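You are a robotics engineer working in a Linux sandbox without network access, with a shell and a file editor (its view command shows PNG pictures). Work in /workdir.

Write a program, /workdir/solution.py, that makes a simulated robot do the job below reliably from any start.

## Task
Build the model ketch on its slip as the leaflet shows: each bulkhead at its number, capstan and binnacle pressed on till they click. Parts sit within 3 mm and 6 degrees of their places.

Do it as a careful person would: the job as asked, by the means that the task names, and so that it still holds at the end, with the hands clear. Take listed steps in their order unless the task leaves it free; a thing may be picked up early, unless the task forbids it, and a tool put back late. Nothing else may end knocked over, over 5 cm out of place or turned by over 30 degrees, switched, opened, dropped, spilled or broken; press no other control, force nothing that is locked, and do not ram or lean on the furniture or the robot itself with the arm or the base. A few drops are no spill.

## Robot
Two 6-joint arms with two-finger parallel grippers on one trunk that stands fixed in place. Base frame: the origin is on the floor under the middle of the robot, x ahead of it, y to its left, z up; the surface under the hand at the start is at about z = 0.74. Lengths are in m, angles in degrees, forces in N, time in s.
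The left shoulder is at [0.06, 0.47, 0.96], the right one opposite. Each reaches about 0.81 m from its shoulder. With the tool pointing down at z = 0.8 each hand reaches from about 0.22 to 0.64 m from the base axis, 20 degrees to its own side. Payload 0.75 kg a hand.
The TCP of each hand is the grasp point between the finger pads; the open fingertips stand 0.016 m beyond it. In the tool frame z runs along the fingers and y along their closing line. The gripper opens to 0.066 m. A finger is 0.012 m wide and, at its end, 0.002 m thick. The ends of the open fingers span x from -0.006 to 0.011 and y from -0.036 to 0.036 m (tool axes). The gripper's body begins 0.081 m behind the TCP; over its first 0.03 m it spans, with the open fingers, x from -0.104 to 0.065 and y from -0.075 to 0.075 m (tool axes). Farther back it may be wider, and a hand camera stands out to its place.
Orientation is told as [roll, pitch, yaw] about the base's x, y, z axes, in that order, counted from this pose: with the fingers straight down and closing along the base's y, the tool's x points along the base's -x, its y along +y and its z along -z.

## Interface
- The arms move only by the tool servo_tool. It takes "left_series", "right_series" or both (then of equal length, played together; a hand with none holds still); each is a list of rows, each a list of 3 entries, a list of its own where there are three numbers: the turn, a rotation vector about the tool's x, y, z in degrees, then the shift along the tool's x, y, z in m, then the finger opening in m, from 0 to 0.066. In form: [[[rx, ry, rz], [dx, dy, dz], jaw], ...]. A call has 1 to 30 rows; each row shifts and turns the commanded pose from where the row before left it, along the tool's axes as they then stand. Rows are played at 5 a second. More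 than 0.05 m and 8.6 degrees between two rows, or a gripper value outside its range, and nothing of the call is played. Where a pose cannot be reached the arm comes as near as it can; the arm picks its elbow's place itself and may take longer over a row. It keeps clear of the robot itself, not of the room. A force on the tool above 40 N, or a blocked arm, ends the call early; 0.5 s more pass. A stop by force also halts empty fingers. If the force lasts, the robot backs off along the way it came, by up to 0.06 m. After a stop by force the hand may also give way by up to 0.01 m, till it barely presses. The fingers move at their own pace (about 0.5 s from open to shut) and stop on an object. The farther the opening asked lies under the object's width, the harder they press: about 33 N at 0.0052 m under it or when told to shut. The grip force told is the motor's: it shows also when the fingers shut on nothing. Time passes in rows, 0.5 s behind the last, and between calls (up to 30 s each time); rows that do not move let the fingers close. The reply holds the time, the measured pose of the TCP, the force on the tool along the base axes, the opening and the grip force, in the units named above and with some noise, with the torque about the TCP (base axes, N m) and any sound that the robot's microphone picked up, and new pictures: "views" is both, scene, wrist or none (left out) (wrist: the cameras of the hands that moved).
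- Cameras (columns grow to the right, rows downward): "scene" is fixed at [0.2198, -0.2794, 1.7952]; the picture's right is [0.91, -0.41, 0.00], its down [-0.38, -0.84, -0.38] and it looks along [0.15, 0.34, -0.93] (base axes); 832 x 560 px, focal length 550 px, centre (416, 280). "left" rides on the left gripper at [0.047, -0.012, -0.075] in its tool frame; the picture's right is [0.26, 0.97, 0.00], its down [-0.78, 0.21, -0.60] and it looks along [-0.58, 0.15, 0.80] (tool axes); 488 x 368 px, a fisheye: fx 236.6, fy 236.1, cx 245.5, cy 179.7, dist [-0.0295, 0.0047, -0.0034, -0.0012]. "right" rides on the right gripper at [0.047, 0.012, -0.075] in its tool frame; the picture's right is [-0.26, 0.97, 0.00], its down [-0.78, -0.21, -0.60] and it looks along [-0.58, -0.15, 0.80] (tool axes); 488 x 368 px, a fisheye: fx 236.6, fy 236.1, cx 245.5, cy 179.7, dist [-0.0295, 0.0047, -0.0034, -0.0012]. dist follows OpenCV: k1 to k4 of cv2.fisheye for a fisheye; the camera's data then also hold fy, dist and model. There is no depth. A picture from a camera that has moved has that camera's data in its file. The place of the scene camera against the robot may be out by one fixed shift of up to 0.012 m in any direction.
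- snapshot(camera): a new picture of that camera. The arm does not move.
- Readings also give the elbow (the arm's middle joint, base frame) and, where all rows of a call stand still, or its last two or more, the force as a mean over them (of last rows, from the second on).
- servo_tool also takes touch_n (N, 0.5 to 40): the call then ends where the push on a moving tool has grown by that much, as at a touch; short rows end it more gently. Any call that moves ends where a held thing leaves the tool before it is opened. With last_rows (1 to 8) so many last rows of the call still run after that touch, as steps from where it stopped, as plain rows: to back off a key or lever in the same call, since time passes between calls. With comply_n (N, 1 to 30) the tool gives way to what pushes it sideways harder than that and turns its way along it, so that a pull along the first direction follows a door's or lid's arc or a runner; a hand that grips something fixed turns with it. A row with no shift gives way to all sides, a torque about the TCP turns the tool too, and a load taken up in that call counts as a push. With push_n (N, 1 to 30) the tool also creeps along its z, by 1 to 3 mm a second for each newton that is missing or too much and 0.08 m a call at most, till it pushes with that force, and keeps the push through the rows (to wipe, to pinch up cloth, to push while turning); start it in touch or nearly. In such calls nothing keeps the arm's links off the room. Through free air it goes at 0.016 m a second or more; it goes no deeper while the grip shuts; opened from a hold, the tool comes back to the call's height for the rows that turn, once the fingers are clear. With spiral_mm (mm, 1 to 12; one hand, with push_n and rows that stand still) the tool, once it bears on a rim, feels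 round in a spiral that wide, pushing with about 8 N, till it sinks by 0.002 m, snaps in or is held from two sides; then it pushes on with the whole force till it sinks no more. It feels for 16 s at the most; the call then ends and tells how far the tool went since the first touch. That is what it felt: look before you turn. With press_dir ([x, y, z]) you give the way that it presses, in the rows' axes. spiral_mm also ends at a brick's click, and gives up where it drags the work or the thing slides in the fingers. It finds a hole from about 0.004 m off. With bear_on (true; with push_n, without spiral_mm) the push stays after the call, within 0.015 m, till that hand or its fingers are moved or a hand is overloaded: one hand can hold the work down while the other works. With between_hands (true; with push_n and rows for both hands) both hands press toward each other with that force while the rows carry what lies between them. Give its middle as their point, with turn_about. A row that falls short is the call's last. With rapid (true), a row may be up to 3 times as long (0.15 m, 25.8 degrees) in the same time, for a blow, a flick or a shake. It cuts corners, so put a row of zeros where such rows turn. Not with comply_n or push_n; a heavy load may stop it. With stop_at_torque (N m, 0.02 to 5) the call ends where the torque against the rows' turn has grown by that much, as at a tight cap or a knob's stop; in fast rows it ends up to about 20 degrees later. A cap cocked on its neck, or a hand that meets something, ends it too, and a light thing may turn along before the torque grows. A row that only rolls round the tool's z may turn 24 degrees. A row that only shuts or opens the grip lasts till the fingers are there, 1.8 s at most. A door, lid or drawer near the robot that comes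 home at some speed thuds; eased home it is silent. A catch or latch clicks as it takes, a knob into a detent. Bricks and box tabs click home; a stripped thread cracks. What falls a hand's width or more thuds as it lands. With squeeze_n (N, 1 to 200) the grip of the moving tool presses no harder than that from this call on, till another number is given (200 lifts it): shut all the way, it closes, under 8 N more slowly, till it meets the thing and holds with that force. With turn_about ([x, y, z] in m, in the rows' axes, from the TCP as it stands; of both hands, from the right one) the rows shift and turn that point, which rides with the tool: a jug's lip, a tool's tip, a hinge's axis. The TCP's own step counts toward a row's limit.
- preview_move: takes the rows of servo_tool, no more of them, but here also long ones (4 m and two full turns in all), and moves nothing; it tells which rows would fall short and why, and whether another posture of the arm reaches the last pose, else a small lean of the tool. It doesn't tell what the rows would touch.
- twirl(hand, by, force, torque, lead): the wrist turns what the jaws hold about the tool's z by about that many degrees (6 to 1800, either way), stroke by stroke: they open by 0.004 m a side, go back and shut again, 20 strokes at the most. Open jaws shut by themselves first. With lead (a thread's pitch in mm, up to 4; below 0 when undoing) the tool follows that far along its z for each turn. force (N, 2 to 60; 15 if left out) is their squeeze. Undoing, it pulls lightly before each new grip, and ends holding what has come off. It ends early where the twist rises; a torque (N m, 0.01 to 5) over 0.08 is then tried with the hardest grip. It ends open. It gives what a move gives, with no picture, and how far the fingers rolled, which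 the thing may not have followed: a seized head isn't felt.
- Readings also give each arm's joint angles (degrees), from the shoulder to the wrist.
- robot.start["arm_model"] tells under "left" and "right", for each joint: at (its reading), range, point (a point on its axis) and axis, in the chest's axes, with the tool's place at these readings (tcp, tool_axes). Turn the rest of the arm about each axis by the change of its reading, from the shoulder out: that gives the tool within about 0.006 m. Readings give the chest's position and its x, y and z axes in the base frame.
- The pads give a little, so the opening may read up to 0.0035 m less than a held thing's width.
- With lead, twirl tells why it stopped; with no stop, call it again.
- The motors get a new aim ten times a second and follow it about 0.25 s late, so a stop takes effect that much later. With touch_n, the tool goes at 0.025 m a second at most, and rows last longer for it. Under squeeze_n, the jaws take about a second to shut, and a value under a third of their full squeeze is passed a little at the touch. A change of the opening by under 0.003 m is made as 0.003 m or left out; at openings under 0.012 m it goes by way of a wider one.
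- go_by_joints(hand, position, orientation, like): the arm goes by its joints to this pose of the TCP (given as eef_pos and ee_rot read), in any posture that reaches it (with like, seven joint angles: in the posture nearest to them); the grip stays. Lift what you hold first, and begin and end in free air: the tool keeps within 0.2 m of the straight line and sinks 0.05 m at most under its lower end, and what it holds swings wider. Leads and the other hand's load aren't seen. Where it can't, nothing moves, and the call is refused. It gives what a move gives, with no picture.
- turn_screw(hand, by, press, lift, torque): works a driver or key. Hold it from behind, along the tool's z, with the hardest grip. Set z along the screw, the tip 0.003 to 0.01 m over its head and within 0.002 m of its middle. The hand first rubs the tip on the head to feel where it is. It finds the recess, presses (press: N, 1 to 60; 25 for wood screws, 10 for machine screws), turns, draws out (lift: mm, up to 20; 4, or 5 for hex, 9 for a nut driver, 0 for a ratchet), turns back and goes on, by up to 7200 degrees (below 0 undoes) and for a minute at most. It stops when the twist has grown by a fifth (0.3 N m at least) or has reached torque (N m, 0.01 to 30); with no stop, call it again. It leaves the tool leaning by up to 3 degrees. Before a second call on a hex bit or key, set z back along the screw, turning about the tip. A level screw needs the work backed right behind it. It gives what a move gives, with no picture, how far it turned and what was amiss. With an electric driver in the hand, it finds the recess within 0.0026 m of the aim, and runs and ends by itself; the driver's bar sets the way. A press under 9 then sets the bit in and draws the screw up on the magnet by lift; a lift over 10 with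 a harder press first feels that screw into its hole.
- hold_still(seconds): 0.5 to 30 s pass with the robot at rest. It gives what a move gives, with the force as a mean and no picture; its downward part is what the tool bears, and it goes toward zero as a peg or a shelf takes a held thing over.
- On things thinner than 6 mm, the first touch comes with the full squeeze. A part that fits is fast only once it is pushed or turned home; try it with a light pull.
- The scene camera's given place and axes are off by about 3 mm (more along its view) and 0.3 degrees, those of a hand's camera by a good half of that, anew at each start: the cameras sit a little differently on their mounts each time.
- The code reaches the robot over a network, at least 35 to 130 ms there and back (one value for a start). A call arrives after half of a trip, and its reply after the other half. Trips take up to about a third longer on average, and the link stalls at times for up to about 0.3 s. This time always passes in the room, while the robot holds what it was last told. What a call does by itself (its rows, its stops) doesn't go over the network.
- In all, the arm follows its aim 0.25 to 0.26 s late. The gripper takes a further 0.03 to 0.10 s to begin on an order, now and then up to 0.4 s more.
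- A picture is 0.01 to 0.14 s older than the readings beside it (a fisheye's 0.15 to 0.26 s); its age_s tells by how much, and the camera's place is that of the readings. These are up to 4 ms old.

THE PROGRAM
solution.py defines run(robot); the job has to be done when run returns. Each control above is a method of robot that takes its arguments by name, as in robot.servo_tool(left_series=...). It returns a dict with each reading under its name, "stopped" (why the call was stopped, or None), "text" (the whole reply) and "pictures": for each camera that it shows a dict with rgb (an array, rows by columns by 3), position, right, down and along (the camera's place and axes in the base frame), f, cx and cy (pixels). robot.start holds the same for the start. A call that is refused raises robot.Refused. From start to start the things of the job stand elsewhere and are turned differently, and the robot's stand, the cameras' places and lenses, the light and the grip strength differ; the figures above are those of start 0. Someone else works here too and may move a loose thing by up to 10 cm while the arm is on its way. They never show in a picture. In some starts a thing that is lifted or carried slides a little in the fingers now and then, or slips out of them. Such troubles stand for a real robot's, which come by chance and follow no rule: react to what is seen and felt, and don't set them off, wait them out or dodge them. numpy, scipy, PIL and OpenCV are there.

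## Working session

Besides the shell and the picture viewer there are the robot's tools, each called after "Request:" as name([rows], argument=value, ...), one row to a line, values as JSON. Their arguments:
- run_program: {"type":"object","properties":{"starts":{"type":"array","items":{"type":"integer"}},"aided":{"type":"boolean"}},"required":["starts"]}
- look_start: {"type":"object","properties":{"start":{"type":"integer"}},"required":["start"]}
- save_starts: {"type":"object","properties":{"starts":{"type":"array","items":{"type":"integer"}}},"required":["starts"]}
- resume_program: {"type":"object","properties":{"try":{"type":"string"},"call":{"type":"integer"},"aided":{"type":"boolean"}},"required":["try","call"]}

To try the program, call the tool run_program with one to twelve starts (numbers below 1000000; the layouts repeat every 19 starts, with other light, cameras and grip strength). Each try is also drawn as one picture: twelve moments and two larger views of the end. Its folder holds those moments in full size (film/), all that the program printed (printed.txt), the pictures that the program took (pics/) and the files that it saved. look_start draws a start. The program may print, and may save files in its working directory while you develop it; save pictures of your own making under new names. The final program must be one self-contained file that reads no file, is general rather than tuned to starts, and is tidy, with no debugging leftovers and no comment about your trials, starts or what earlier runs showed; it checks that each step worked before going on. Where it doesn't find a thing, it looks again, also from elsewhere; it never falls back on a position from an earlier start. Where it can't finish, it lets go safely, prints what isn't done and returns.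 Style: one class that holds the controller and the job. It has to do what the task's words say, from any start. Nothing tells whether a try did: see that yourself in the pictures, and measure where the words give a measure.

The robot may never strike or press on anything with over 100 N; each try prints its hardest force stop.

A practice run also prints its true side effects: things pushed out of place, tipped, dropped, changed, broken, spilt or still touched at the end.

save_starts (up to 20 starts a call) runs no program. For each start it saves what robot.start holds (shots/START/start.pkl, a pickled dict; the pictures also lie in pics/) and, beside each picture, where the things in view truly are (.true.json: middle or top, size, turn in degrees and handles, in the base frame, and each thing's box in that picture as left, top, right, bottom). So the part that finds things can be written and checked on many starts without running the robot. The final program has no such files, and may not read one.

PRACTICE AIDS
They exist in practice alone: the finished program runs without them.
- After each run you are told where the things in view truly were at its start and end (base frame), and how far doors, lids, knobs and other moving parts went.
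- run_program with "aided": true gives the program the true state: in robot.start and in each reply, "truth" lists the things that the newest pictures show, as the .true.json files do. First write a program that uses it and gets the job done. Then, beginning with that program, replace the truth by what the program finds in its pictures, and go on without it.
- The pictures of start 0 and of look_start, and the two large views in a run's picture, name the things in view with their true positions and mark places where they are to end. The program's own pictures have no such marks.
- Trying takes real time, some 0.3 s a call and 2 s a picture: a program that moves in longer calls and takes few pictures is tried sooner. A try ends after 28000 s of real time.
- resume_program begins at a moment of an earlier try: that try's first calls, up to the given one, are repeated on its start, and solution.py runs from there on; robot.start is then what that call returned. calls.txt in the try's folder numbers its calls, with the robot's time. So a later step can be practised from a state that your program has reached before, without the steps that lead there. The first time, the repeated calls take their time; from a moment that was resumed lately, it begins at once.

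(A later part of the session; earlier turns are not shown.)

View /workdir/v/m0.png

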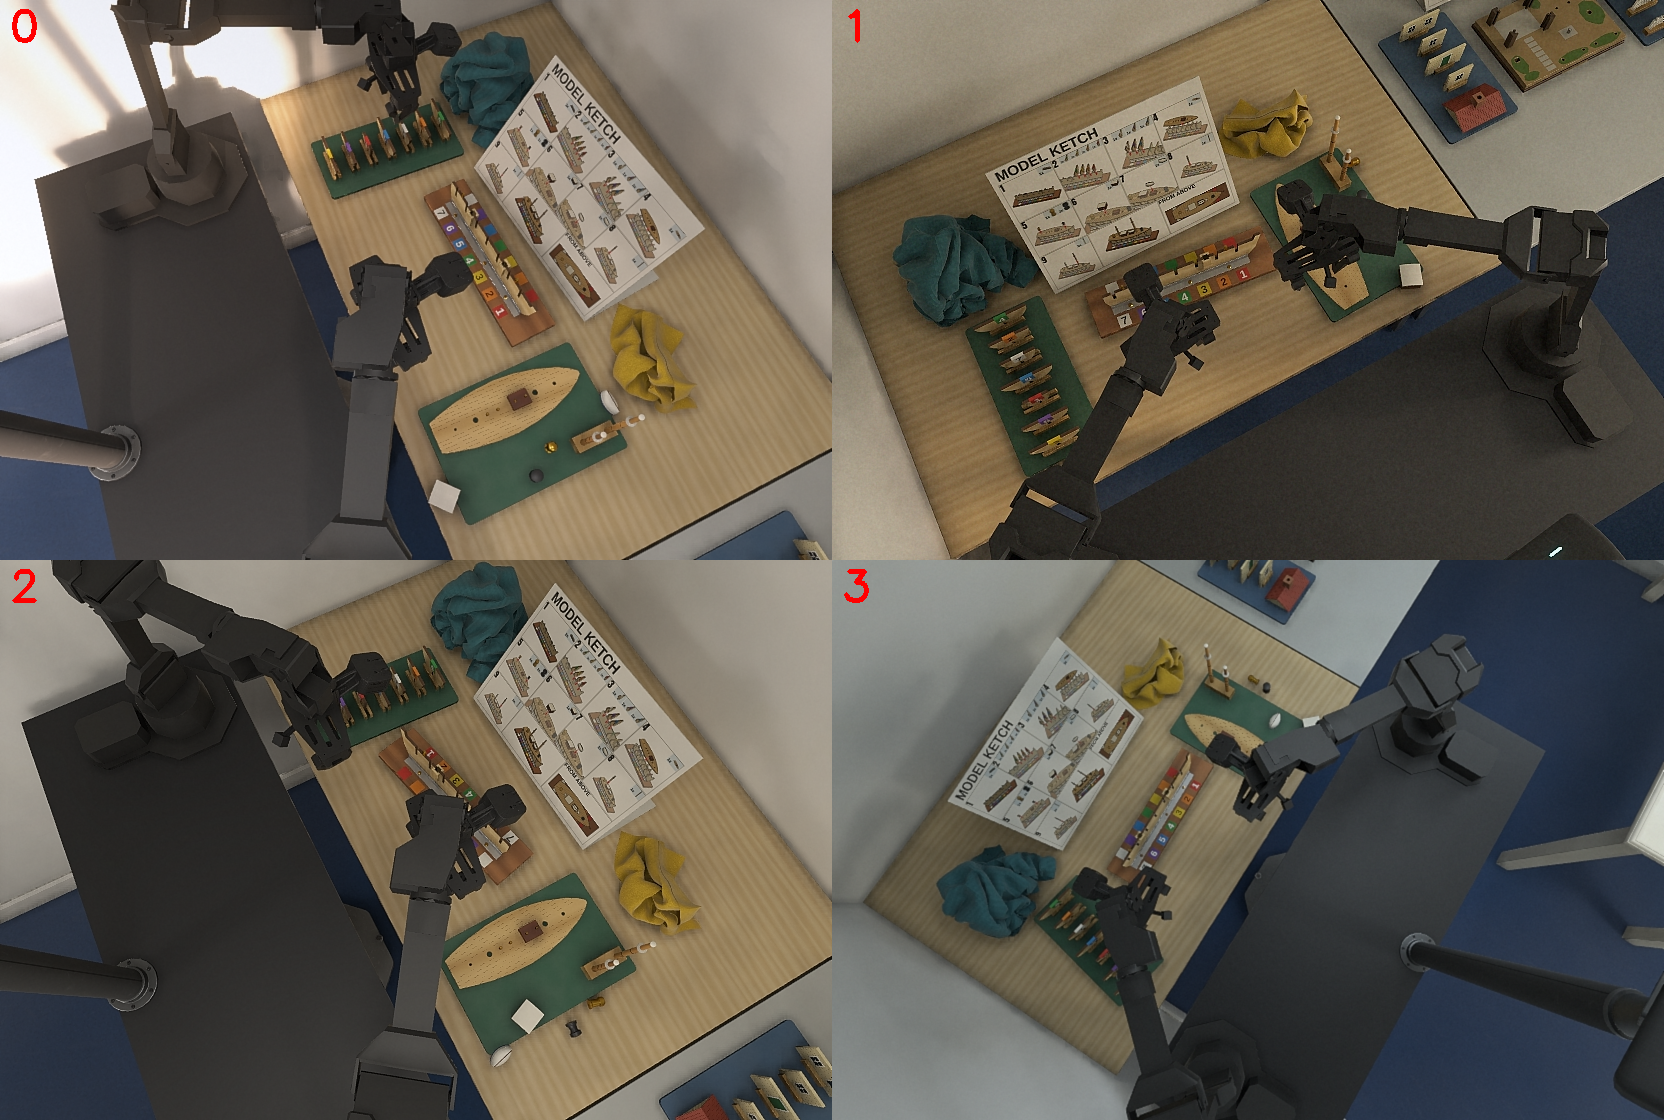

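View /workdir/v/m1.png

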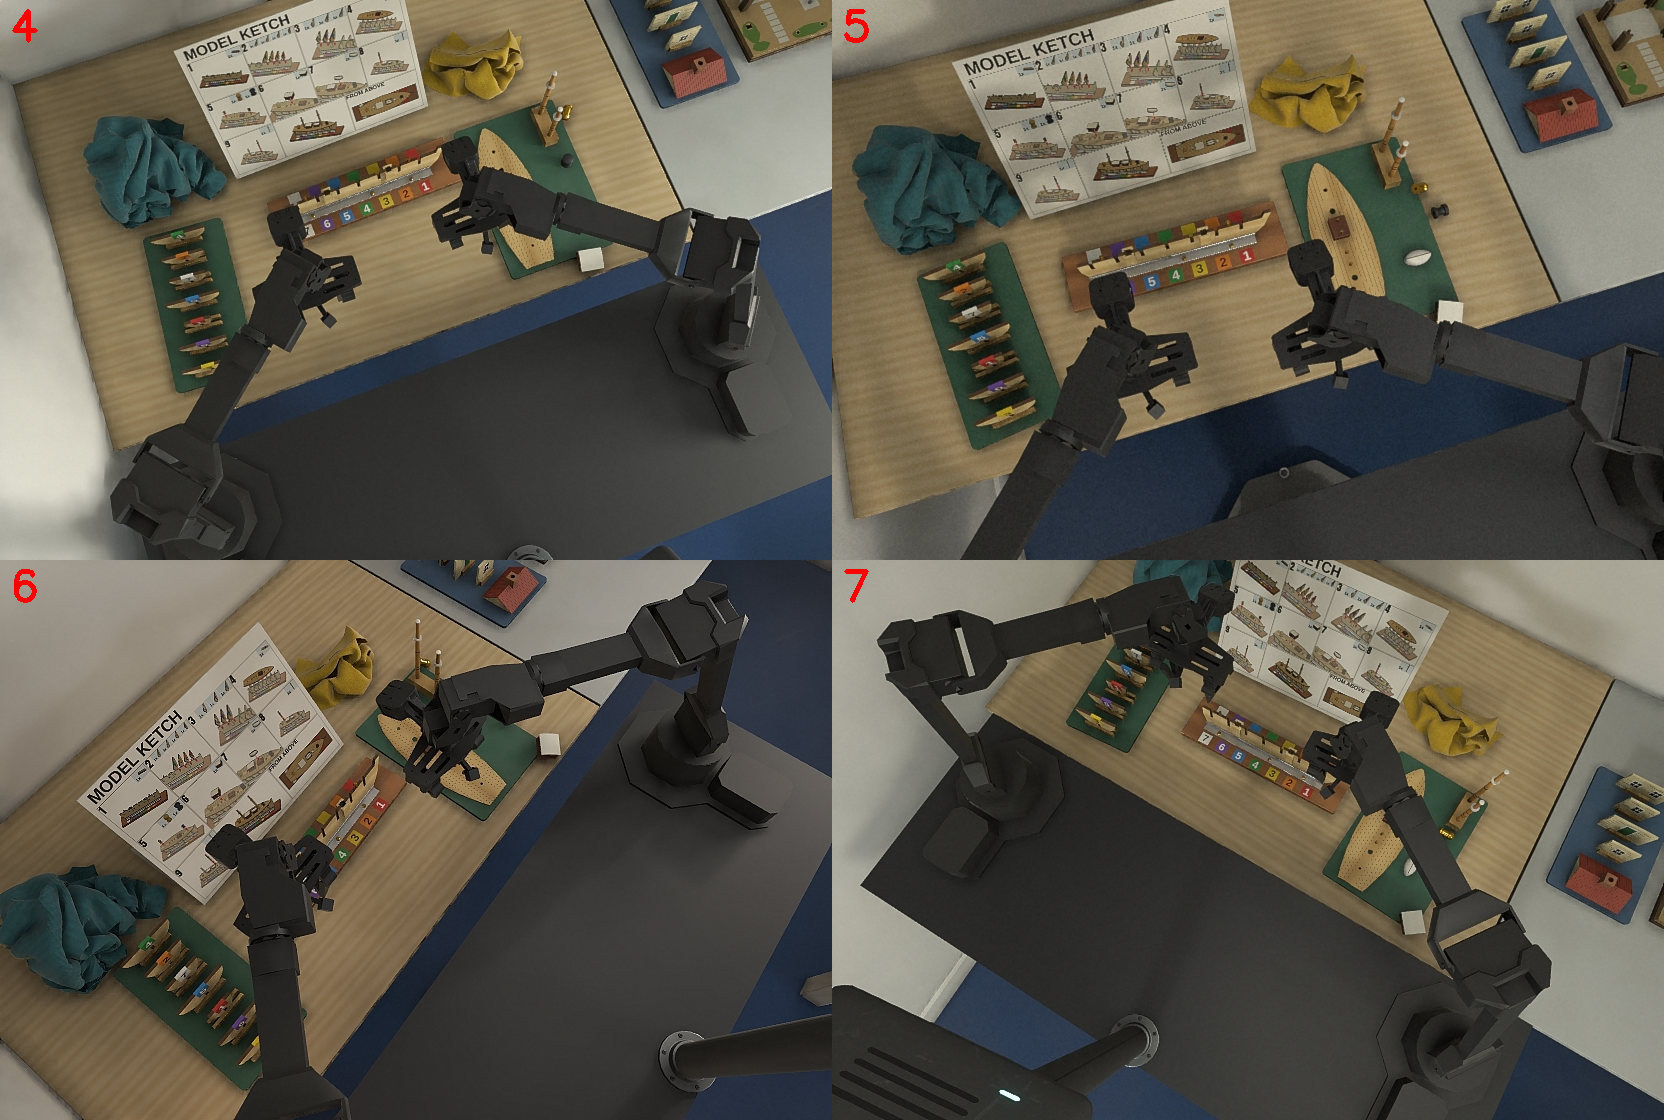

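```bash
cd /workdir; tail -n +101 v/list.txt
```

```text
10 [0.3184, 0.1555, 1.0708] [0.342, -0.0915, 0.9958] [0.1811 0.0649 1.8489] 695.9 [0.0001, 0.0002, 0.9601]
     keel building slip [0.539, 0.085, 0.791] -81.0 0 [0.74, 0.842]
     ship deck [0.505, -0.213, 0.76] 4.0 0 [0.748, 0.772]
     ship cabin [0.367, -0.357, 0.761] 77.0 0 [0.748, 0.774]
     dinghy [0.557, -0.359, 0.756] 120.0 0 [0.748, 0.764]
     short mast [0.6, -0.323, 0.816] -86.0 0 [0.748, 0.884]
     tall mast [0.65, -0.319, 0.841] -86.0 0 [0.748, 0.934]
     capstan [0.451, -0.338, 0.761] 138.0 0 [0.748, 0.774]
     binnacle [0.494, -0.342, 0.757] -34.0 90 [0.748, 0.766]
     ship fittings board [0.511, -0.261, 0.755] -86.0 0 [0.74, 0.77]
11 [0.3273, 0.136, 1.0555] [0.3383, -0.1009, 0.9729] [ 0.2311 -0.0046  1.8747] 595.6 [-0.0, -0.0001, 0.96]
     keel building slip [0.5, 0.056, 0.791] -93.0 0 [0.74, 0.842]
     ship deck [0.453, -0.242, 0.76] 0.0 0 [0.748, 0.772]
     ship cabin [0.282, -0.411, 0.758] -145.0 15 [0.74, 0.776]
     dinghy [0.432, -0.333, 0.756] -5.0 0 [0.748, 0.764]
     short mast [0.54, -0.358, 0.816] -90.0 0 [0.748, 0.884]
     tall mast [0.59, -0.358, 0.841] -90.0 0 [0.748, 0.934]
     capstan [0.491, -0.43, 0.751] 169.0 90 [0.737, 0.764]
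     binnacle [0.542, -0.431, 0.749] -86.0 88 [0.737, 0.761]
     ship fittings board [0.455, -0.29, 0.755] -90.0 0 [0.74, 0.77]
12 [0.3072, 0.1773, 1.0697] [0.2722, -0.0995, 1.0789] [0.0463 0.2043 2.1569] 669.8 [0.0002, -0.0, 0.96]
     keel building slip [0.495, 0.036, 0.791] -99.0 0 [0.74, 0.842]
     ship deck [0.453, -0.242, 0.76] 0.0 0 [0.748, 0.772]
     ship cabin [0.322, -0.408, 0.759] -22.0 16 [0.739, 0.779]
     dinghy [0.387, -0.356, 0.756] -90.0 0 [0.748, 0.764]
     short mast [0.54, -0.358, 0.816] -90.0 0 [0.748, 0.884]
     tall mast [0.59, -0.358, 0.841] -90.0 0 [0.748, 0.934]
     capstan [0.487, -0.325, 0.761] -109.0 0 [0.748, 0.774]
     binnacle [0.559, -0.393, 0.757] 64.0 90 [0.748, 0.766]
     bulkhead board [0.467, 0.374, 0.75] -94.0 0 [0.74, 0.761]
13 [0.3611, 0.2116, 1.0075] [0.3389, -0.1012, 0.9727] [0.1284 0.1307 2.1978] 769.3 [0.0, -0.0, 0.9601]
     keel building slip [0.53, 0.114, 0.791] -75.0 0 [0.74, 0.842]
     ship deck [0.479, -0.164, 0.76] 1.0 0 [0.748, 0.772]
     ship cabin [0.339, -0.338, 0.758] 85.0 14 [0.74, 0.776]
     dinghy [0.415, -0.279, 0.756] -89.0 0 [0.748, 0.764]
     short mast [0.568, -0.278, 0.816] -89.0 0 [0.748, 0.884]
     tall mast [0.618, -0.277, 0.841] -89.0 0 [0.748, 0.934]
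     capstan [0.465, -0.358, 0.753] -77.0 0 [0.74, 0.766]
     binnacle [0.54, -0.325, 0.755] -74.0 65 [0.74, 0.77]
     ship fittings board [0.482, -0.212, 0.755] -89.0 0 [0.74, 0.77]
14 [0.368, 0.1992, 1.0429] [0.3242, -0.1426, 1.0353] [ 0.2376 -0.2839  1.8307] 575.8 [0.0, -0.0002, 0.96]
     keel building slip [0.483, 0.048, 0.791] -67.0 0 [0.74, 0.842]
     ship deck [0.453, -0.242, 0.76] 0.0 0 [0.748, 0.772]
     ship cabin [0.277, -0.38, 0.758] -157.0 12 [0.74, 0.777]
     dinghy [0.387, -0.356, 0.756] -90.0 0 [0.748, 0.764]
     short mast [0.54, -0.358, 0.816] -90.0 0 [0.748, 0.884]
     tall mast [0.59, -0.358, 0.841] -90.0 0 [0.748, 0.934]
     capstan [0.332, -0.431, 0.751] -14.0 90 [0.735, 0.766]
     binnacle [0.455, -0.324, 0.757] -179.0 90 [0.748, 0.766]
     bulkhead board [0.471, 0.362, 0.75] -90.0 0 [0.74, 0.761]
15 [0.3714, 0.2707, 1.0302] [0.3403, -0.0967, 1.0205] [-0.1005  0.1918  2.1525] 746.6 [0.0001, 0.0001, 0.9601]
     keel building slip [0.455, 0.081, 0.791] -94.0 0 [0.74, 0.842]
     ship deck [0.403, -0.192, 0.76] 0.0 0 [0.748, 0.772]
     ship cabin [0.27, -0.364, 0.758] -147.0 12 [0.74, 0.777]
     dinghy [0.439, -0.321, 0.756] 166.0 0 [0.748, 0.764]
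     short mast [0.49, -0.308, 0.816] -90.0 0 [0.748, 0.884]
     tall mast [0.54, -0.308, 0.841] -90.0 0 [0.748, 0.934]
     capstan [0.374, -0.322, 0.761] -63.0 0 [0.748, 0.774]
     binnacle [0.538, -0.341, 0.757] 179.0 90 [0.748, 0.766]
     ship fittings board [0.405, -0.24, 0.755] -90.0 0 [0.74, 0.77]
16 [0.3115, 0.1695, 1.0532] [0.3347, -0.1174, 1.0509] [ 0.1042 -0.2256  2.152 ] 769.3 [-0.0, 0.0, 0.9602]
     keel building slip [0.52, 0.086, 0.791] -100.0 0 [0.74, 0.842]
     ship deck [0.503, -0.192, 0.76] 0.0 0 [0.748, 0.772]
     ship cabin [0.373, -0.336, 0.761] 22.0 0 [0.748, 0.774]
     dinghy [0.55, -0.345, 0.756] -171.0 0 [0.748, 0.764]
     short mast [0.59, -0.308, 0.816] -90.0 0 [0.748, 0.884]
     tall mast [0.64, -0.308, 0.841] -90.0 0 [0.748, 0.934]
     capstan [0.44, -0.38, 0.751] 174.0 90 [0.737, 0.764]
     binnacle [0.463, -0.295, 0.757] -157.0 90 [0.748, 0.766]
     ship fittings board [0.505, -0.24, 0.755] -90.0 0 [0.74, 0.77]
17 [0.4351, 0.2491, 0.9947] [0.2812, -0.0699, 1.0446] [0.1839 0.3071 1.8392] 562.9 [0.0, -0.0, 0.9599]
     keel building slip [0.483, 0.041, 0.791] -83.0 0 [0.74, 0.842]
     ship deck [0.453, -0.242, 0.76] 0.0 0 [0.748, 0.772]
     ship cabin [0.3, -0.337, 0.761] 16.0 0 [0.748, 0.774]
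     dinghy [0.375, -0.396, 0.756] 29.0 0 [0.748, 0.764]
     short mast [0.54, -0.358, 0.816] -90.0 0 [0.748, 0.884]
     tall mast [0.59, -0.358, 0.841] -90.0 0 [0.748, 0.934]
     capstan [0.438, -0.327, 0.761] -34.0 0 [0.748, 0.774]
     binnacle [0.521, -0.43, 0.749] -115.0 88 [0.737, 0.761]
     bulkhead board [0.473, 0.404, 0.75] -86.0 0 [0.74, 0.761]
18 [0.3674, 0.1998, 1.039] [0.3375, -0.1055, 0.9942] [0.1689 0.0979 1.8753] 444.8 [-0.0001, 0.0001, 0.9602]
     keel building slip [0.422, 0.064, 0.791] -113.0 0 [0.74, 0.842]
     ship deck [0.378, -0.227, 0.76] 4.0 0 [0.748, 0.772]
     ship cabin [0.259, -0.391, 0.761] -82.0 0 [0.748, 0.774]
     dinghy [0.294, -0.328, 0.756] -144.0 0 [0.748, 0.764]
     short mast [0.473, -0.336, 0.816] -86.0 0 [0.748, 0.884]
     tall mast [0.523, -0.333, 0.841] -86.0 0 [0.748, 0.934]
     capstan [0.396, -0.362, 0.761] -173.0 0 [0.748, 0.774]
     binnacle [0.581, -0.333, 0.749] -124.0 90 [0.74, 0.758]
     ship fittings board [0.383, -0.274, 0.755] -86.0 0 [0.74, 0.77]
```

View /workdir/v/m2.png

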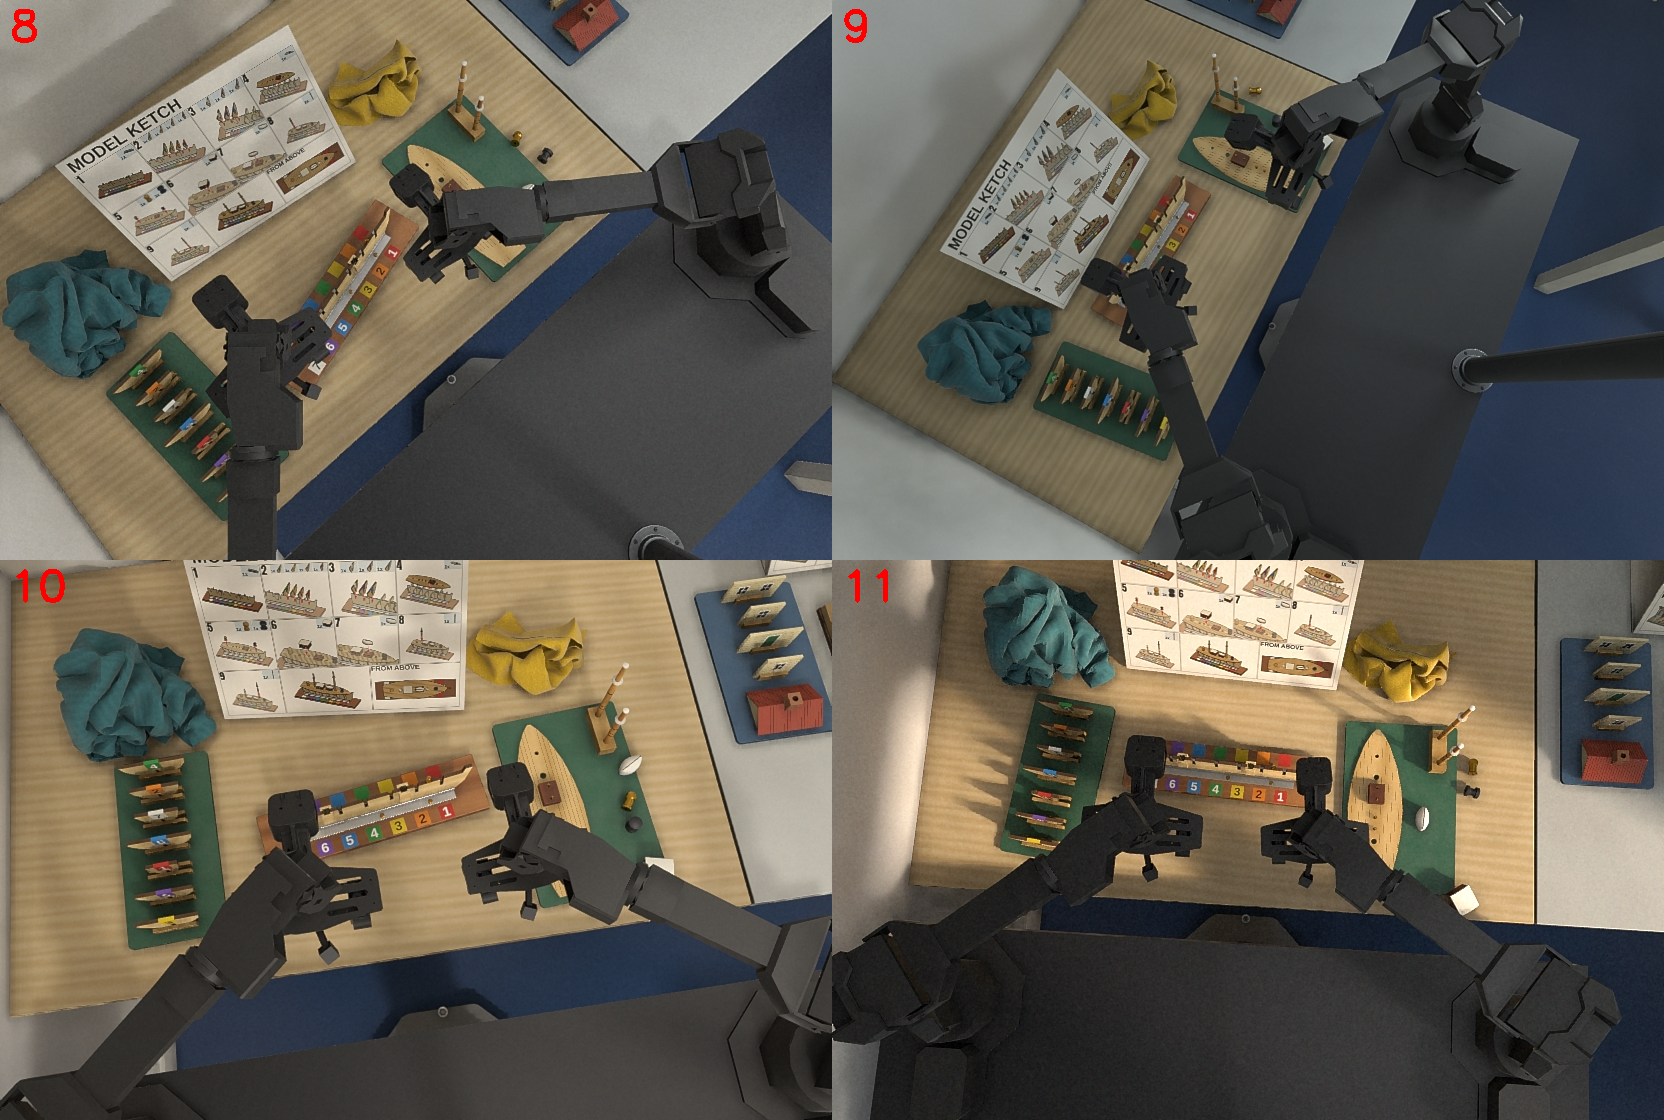

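View /workdir/v/m3.png

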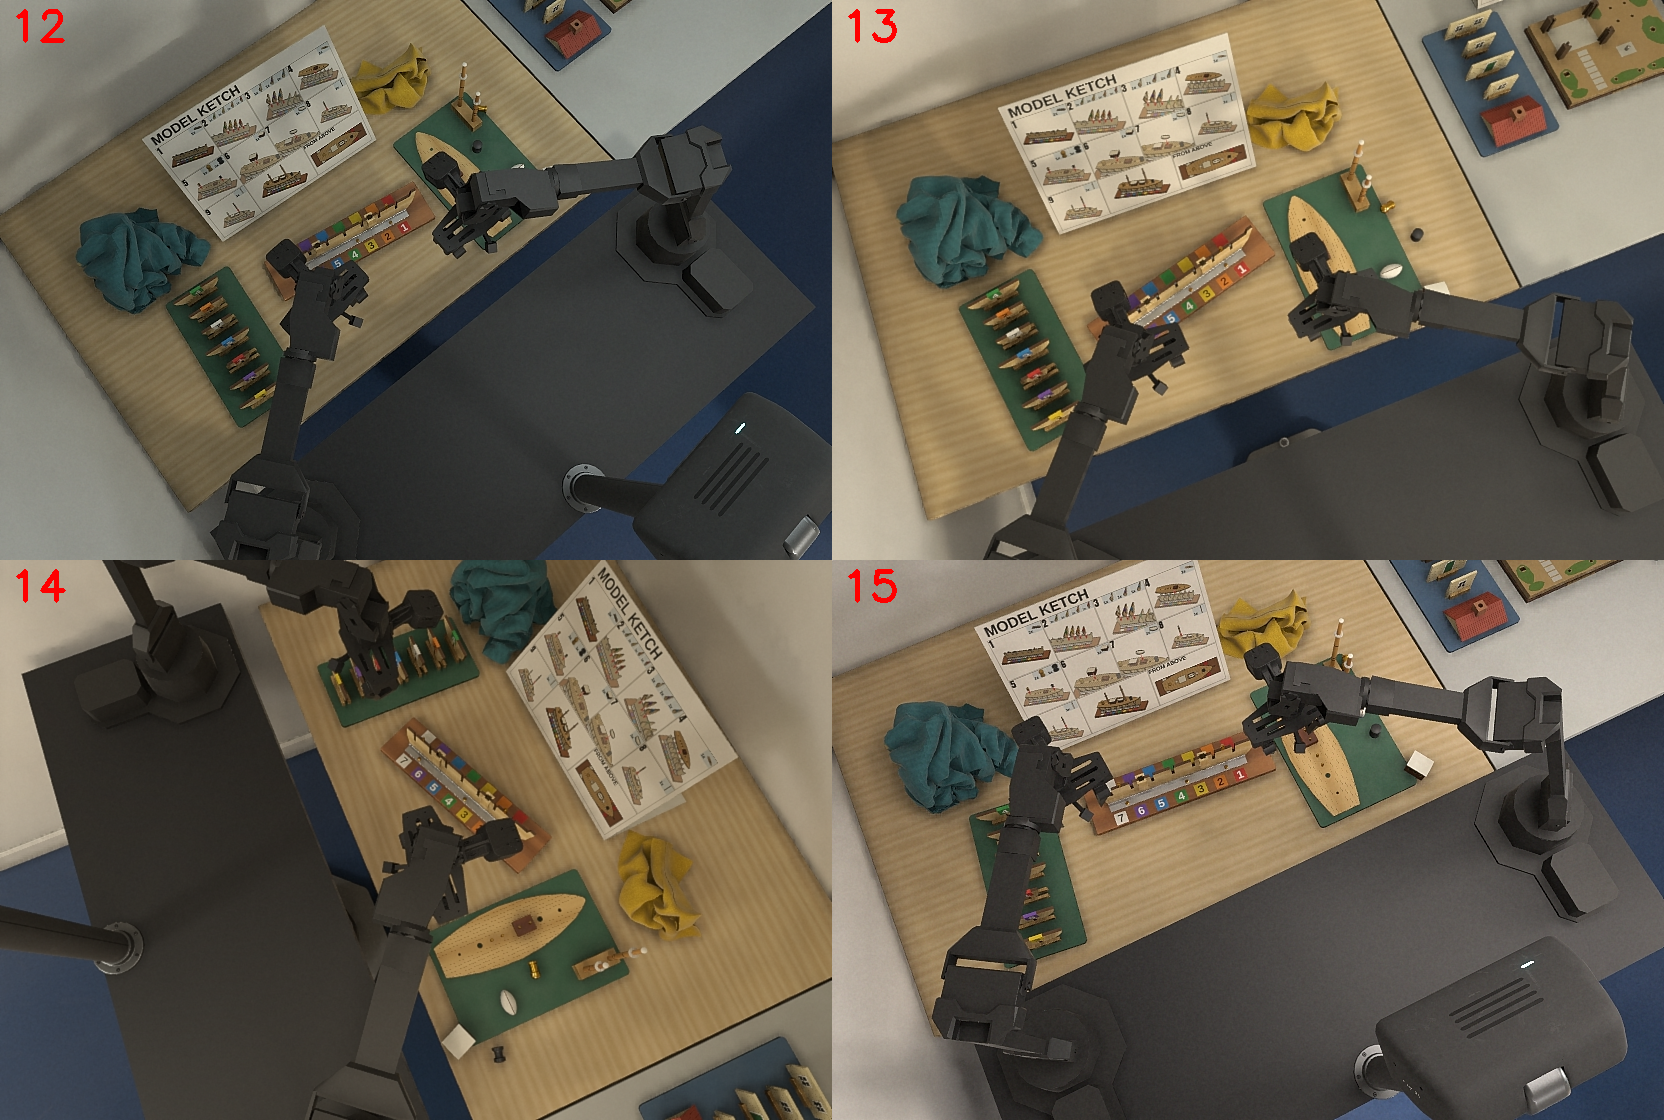

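View /workdir/v/m4.png

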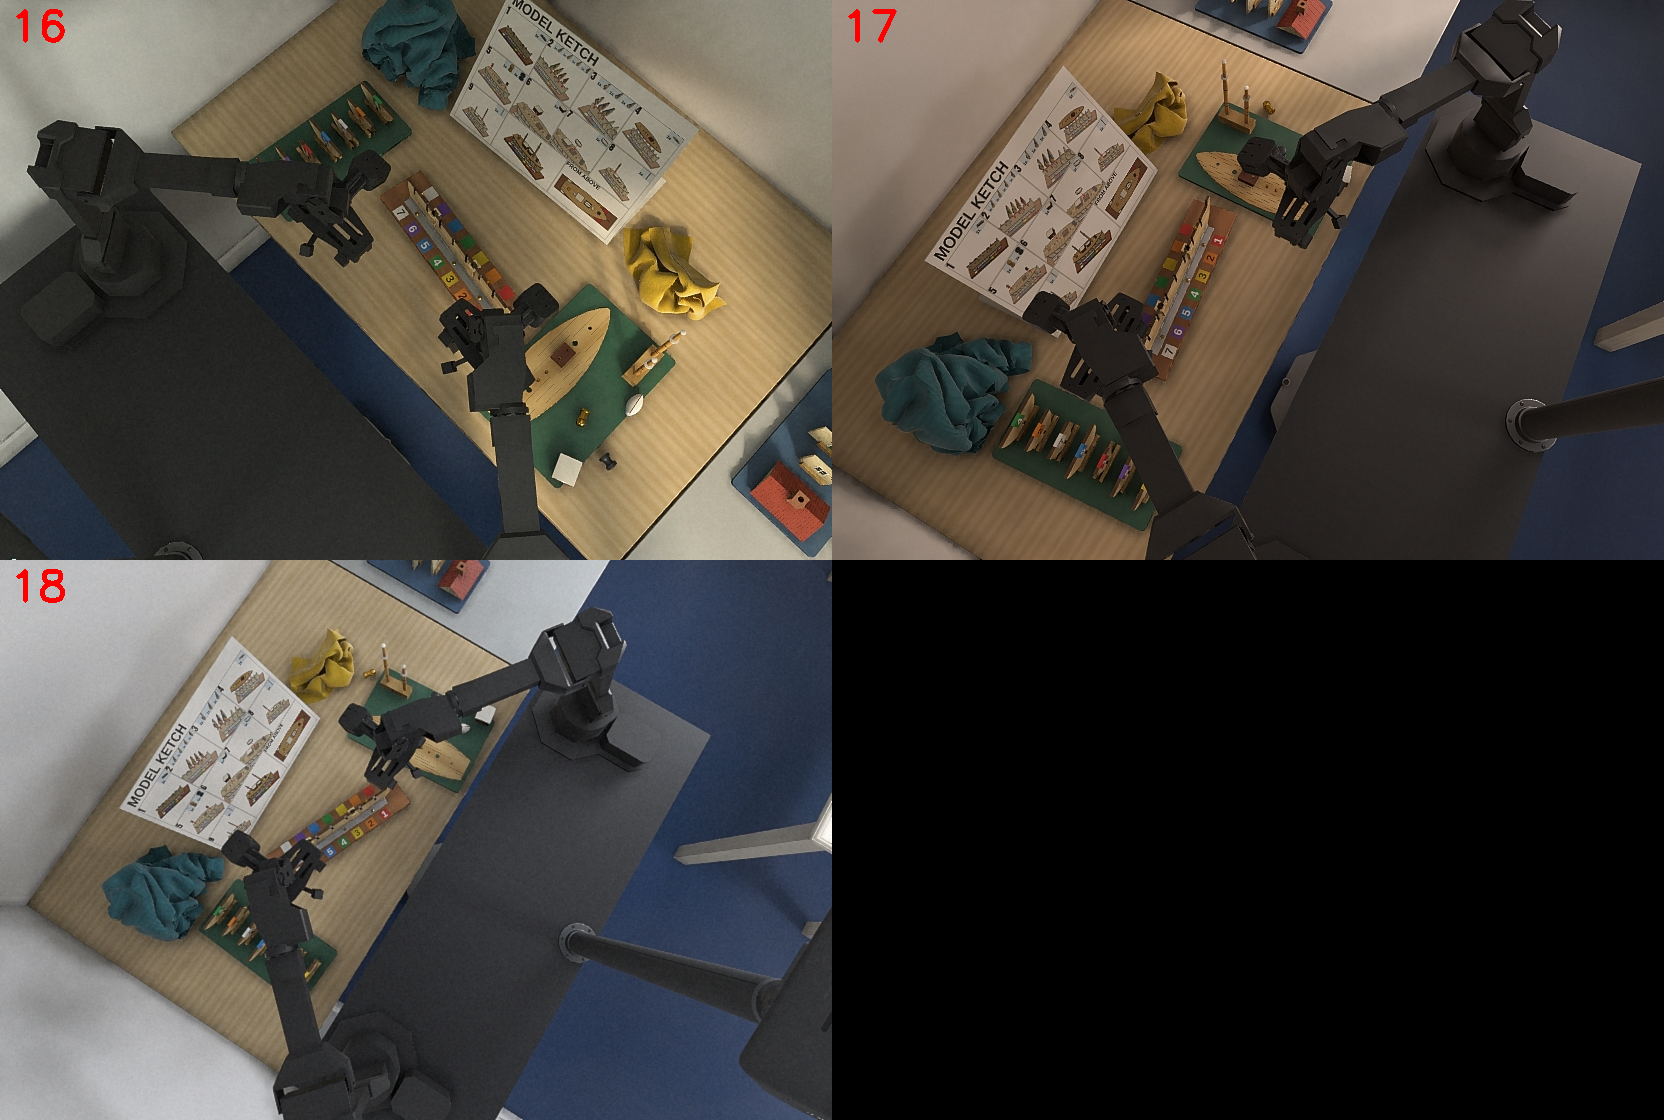

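```bash
cd /workdir; mkdir -p dev; cat > dev/base0.py <<'EOF'
import numpy as np, pickle, time, cv2, os, sys
from scipy.spatial.transform import Rotation as Rot
R0=np.diag([-1.,1,-1])
def rpy(r,p,y): return Rot.from_euler('xyz',[r,p,y],degrees=True).as_matrix()@R0
class X:
    def __init__(s,robot):
        s.r=robot; s.last=robot.start; s.log=[]
        s.cmd={h:s.meas(h) for h in('left','right')}
        s.jaw={h:robot.start[h+'_width'] for h in('left','right')}
        s.keep('start',robot.start)
    def meas(s,h): return np.array(s.last[h+'_eef_pos']),rpy(*s.last[h+'_ee_rot'])
    def keep(s,tag,rep):
        s.log.append((tag,dict(rep),{h:(s.cmd[h][0].copy(),s.cmd[h][1].copy()) for h in s.cmd}))
    def save(s): pickle.dump(s.log,open('log.pkl','wb'))
    def rows(s,h,p,R,jaw,step=0.03,ang=7):
        p0,Ra=s.cmd[h]; rv=Rot.from_matrix(Ra.T@R).as_rotvec(degrees=True)
        n=int(max(1,np.ceil(np.linalg.norm(p-p0)/step),np.ceil(np.linalg.norm(rv)/ang)))
        out=[];Rc=Ra
        for i in range(n):
            out.append([(rv/n).tolist(),(Rc.T@(p-p0)/n).tolist(),jaw]); Rc=Rc@Rot.from_rotvec(rv/n,degrees=True).as_matrix()
        return out
    def go(s,h,p,R,jaw=None,step=0.03,ang=7,tag='',still=0,**kw):
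        p=np.array(p,float); jaw=s.jaw[h] if jaw is None else jaw; s.jaw[h]=jaw
        rows=s.rows(h,p,R,jaw,step,ang)+[[[0,0,0],[0,0,0],jaw]]*still
        for i in range(0,len(rows),30):
            s.last=s.r.servo_tool(**{h+'_series':rows[i:i+30]},**kw)
        s.cmd[h]=(p,R); m,Rm=s.meas(h)
        print(tag,h,'t',s.last['time_s'],'cmd',p.round(4),'err',((m-p)*1000).round(1),Rot.from_matrix(Rm@R.T).as_rotvec(degrees=True).round(1),'F',s.last[h+'_wrist_force'],'w',s.last[h+'_width'],s.last['stopped'])
        s.keep(tag,s.last); return s.last
    def snap(s,c,tag=''):
        rep=s.r.snapshot(camera=c); s.keep(tag+':'+c,rep); return rep
EOF
cat > dev/e1.py <<'EOF'
def run(robot):
    x=X(robot); print(os.getcwd(), [m for m in dir(robot) if not m.startswith('_')])
    t0=time.time()
    r=x.go('right',[0.33,-0.25,0.95],rpy(0,0,0)); print(r['text']); print(r.keys())
    r=x.snap('right'); print(r['text']); print(r.keys()); print(r.get('truth'))
    # leaflet
    x.go('left',[0.58,0.18,0.93],rpy(0,-10,0),still=2); x.snap('left','leaf')
    x.go('left',[0.58,0.03,0.93],rpy(0,-10,0),still=2); x.snap('left','leaf')
    # slip
    for y in(0.0,0.1,0.2):
        x.go('left',[0.53,y,0.865],rpy(0,0,0),still=2); x.snap('left','slip')
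    x.go('left',[0.45,0.1,0.9],rpy(0,0,0))
    x.go('left',[0.50,0.1,0.83],rpy(0,-30,0),still=2); x.snap('left','slipside')
    x.go('left',[0.45,0.1,0.9],rpy(0,0,0))
    x.go('left',[0.55,0.1,0.88],rpy(0,0,-80),still=2); x.snap('left','slipend')
    x.go('left',[0.45,0.44,0.92],rpy(0,0,0))
    x.go('left',[0.34,0.44,0.83],rpy(0,0,0),still=2); x.snap('left','rack')
    x.go('left',[0.34,0.44,0.86],rpy(0,0,0))
    x.go('left',[0.47,0.44,0.84],rpy(0,0,-90),still=2); x.snap('left','rack')
    x.go('left',[0.40,0.44,0.95],rpy(0,0,0))
    for p in([0.36,-0.19,0.82],[0.5,-0.19,0.82],[0.44,-0.32,0.82],[0.43,-0.31,0.80],[0.275,-0.29,0.81]):
        x.go('right',p,rpy(0,0,0),still=2); x.snap('right','parts')
    x.go('right',[0.4,-0.25,0.97],rpy(0,0,0))
    x.go('right',[0.54,-0.308,0.96],rpy(0,0,0),still=2); x.snap('right','masts')
    x.go('right',[0.3,-0.45,1.0],rpy(0,0,0))
    x.snap('scene')
    x.save(); print(time.time()-t0)
EOF
cat dev/base0.py dev/e1.py > solution.py
```

```text
(no output)
```

Request:
run_program(starts=[0], aided=true)

```text
start 0: the program ran to its end; ended at 50 s after 40 calls; force stops 0; side effects: none; picture: runs/002_start0/film.png
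truly, at the start (base frame, m): keel building slip middle [0.552, 0.097, 0.791], turned -87.0 degrees; bulkhead middle [0.426, 0.439, 0.773], turned -2.0 degrees; bulkhead middle [0.558, 0.435, 0.773], turned -2.0 degrees; bulkhead middle [0.338, 0.442, 0.773], turned -2.0 degrees; bulkhead middle [0.602, 0.433, 0.773], turned -2.0 degrees; bulkhead middle [0.47, 0.438, 0.773], turned -2.0 degrees; bulkhead middle [0.382, 0.44, 0.773], turned -2.0 degrees; bulkhead middle [0.514, 0.436, 0.773], turned -2.0 degrees; ship deck middle [0.453, -0.192, 0.76], turned 0.0 degrees; ship cabin middle [0.274, -0.288, 0.758], turned -47.0 degrees; dinghy middle [0.629, -0.266, 0.753], turned -90.0 degrees; short mast middle [0.54, -0.308, 0.816], turned -90.0 degrees; tall mast middle [0.59, -0.308, 0.841], turned -90.0 degrees; capstan middle [0.437, -0.324, 0.761], turned -90.0 degrees; binnacle middle [0.485, -0.292, 0.764], turned -90.0 degrees; bulkhead board middle [0.47, 0.438, 0.75], turned -92.0 degrees
truly, at the end (base frame, m): keel building slip middle [0.552, 0.097, 0.791], turned -87.0 degrees; bulkhead middle [0.426, 0.439, 0.773], turned -2.0 degrees; bulkhead middle [0.558, 0.435, 0.773], turned -2.0 degrees; bulkhead middle [0.338, 0.442, 0.773], turned -2.0 degrees; bulkhead middle [0.602, 0.433, 0.773], turned -2.0 degrees; bulkhead middle [0.47, 0.438, 0.773], turned -2.0 degrees; bulkhead middle [0.382, 0.44, 0.773], turned -2.0 degrees; bulkhead middle [0.514, 0.436, 0.773], turned -2.0 degrees; ship deck middle [0.453, -0.192, 0.76], turned 0.0 degrees; ship cabin middle [0.274, -0.288, 0.758], turned -47.0 degrees; dinghy middle [0.629, -0.266, 0.753], turned -90.0 degrees; short mast middle [0.54, -0.308, 0.816], turned -90.0 degrees; tall mast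 middle [0.59, -0.308, 0.841], turned -90.0 degrees; capstan middle [0.437, -0.324, 0.761], turned -90.0 degrees; binnacle middle [0.485, -0.292, 0.764], turned -90.0 degrees; bulkhead board middle [0.47, 0.438, 0.75], turned -92.0 degrees
ntre': [0.455, -0.24, 0.755], 'size': [0.22, 0.33, 0.03], 'yaw': -90.0, 'tilt': 0, 'foot_top_z': [0.74, 0.77]}]
 left t 4.9 cmd [0.58 0.18 0.93] err [0.2 1.2 2.6] [-0.1  0.  -0. ] F [-21.4, 11.8, -4.8] w 0.066 None
 left t 6.1 cmd [0.58 0.03 0.93] err [  1.3 122.3  -1.2] [0.1 0.3 0. ] F [-8.5, 5.5, -0.4] w 0.066 None
 left t 7.8 cmd [0.53  0.    0.865] err [ -1.8 124.3 -18.4] [1.4 1.  0.1] F [23.4, -16.7, -1.7] w 0.066 None
 left t 9.7 cmd [0.53  0.1   0.865] err [ -3.5 123.6 -17. ] [1.  1.2 0.2] F [16.3, -9.5, -2.1] w 0.066 None
 left t 11.5 cmd [0.53  0.2   0.865] err [ -1.9 121.4 -12.9] [0.5 1.2 0.1] F [15.7, -5.8, -2.0] w 0.066 None
 left t 13.2 cmd [0.45 0.1  0.9 ] err [  1.1 120.8 -11.5] [0.6 0.6 0.1] F [11.9, -7.2, -3.0] w 0.066 None
 left t 15.2 cmd [0.5  0.1  0.83] err [  2.6 119.8   7.8] [ 0.  -0.8  0.1] F [1.6, -2.3, 4.6] w 0.066 None
 left t 16.9 cmd [0.45 0.1  0.9 ] err [ -5.  122.7 -12.8] [ 1.   0.8 -0.2] F [-1.2, 1.1, -6.3] w 0.066 None
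 left t 20.2 cmd [0.55 0.1  0.88] err [ -0.9 120.5   1.1] [-0.1 -0.5  0.2] F [-11.4, 5.9, 0.0] w 0.066 None
 left t 23.3 cmd [0.45 0.44 0.92] err [ -1.6 118.5  -9.2] [-0.7  0.5 -0.5] F [12.6, 2.6, -1.0] w 0.066 None
 left t 25.3 cmd [0.34 0.44 0.83] err [ -1.3 117.3  -3.9] [-0.9  0.3  0. ] F [10.0, 1.9, -4.2] w 0.066 None
 left t 26.4 cmd [0.34 0.44 0.86] err [ -4.6 116.7  -8.2] [-1.   0.6  0. ] F [-1.1, -0.9, -8.1] w 0.066 None
 left t 30.0 cmd [0.47 0.44 0.84] err [ -3.1 119.4   0.9] [-0.6 -0.4  0.4] F [-10.7, -2.9, 0.6] w 0.066 None
 left t 33.2 cmd [0.4  0.44 0.95] err [  0.9 120.2  -6.8] [-0.8  0.4 -0.7] F [10.9, 3.1, 0.0] w 0.066 None
 right t 35.2 cmd [ 0.36 -0.19  0.82] err [-0.7 -0.7  6.1] [ 0.4  0.1 -0.1] F [-8.3, -7.9, 2.2] w 0.066 None
 right t 37.3 cmd [ 0.5  -0.19  0.82] err [-4.   3.8  5.7] [0.5 0.  0.1] F [-13.6, -9.1, 1.4] w 0.066 None
 right t 39.4 cmd [ 0.44 -0.32  0.82] err [ -4.6   1.9 -10.8] [0.1 1.5 0.1] F [11.4, 5.0, -5.2] w 0.066 None
 right t 40.7 cmd [ 0.43 -0.31  0.8 ] err [0.4 1.8 2.3] [ 0.7 -0.1  0.1] F [6.1, 0.6, 2.9] w 0.066 None
 right t 42.9 cmd [ 0.275 -0.29   0.81 ] err [ 0.5  1.5 -2.2] [ 0.   0.7 -0.1] F [9.1, 5.5, -5.1] w 0.066 None
 right t 45.0 cmd [ 0.4  -0.25  0.97] err [-3.   2.5  3.8] [ 0.8 -0.1  0.1] F [-10.1, -6.0, -3.4] w 0.066 None
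 right t 47.2 cmd [ 0.54  -0.308  0.96 ] err [-2.6  2.1  1.3] [0.7 0.1 0.1] F [-14.2, -4.2, -2.7] w 0.066 None
 right t 49.9 cmd [ 0.3  -0.45  1.  ] err [ 2.8  0.2 -2.6] [0.8 0.4 0.1] F [10.5, 1.8, 1.2] w 0.066 None
46.26849150657654
```

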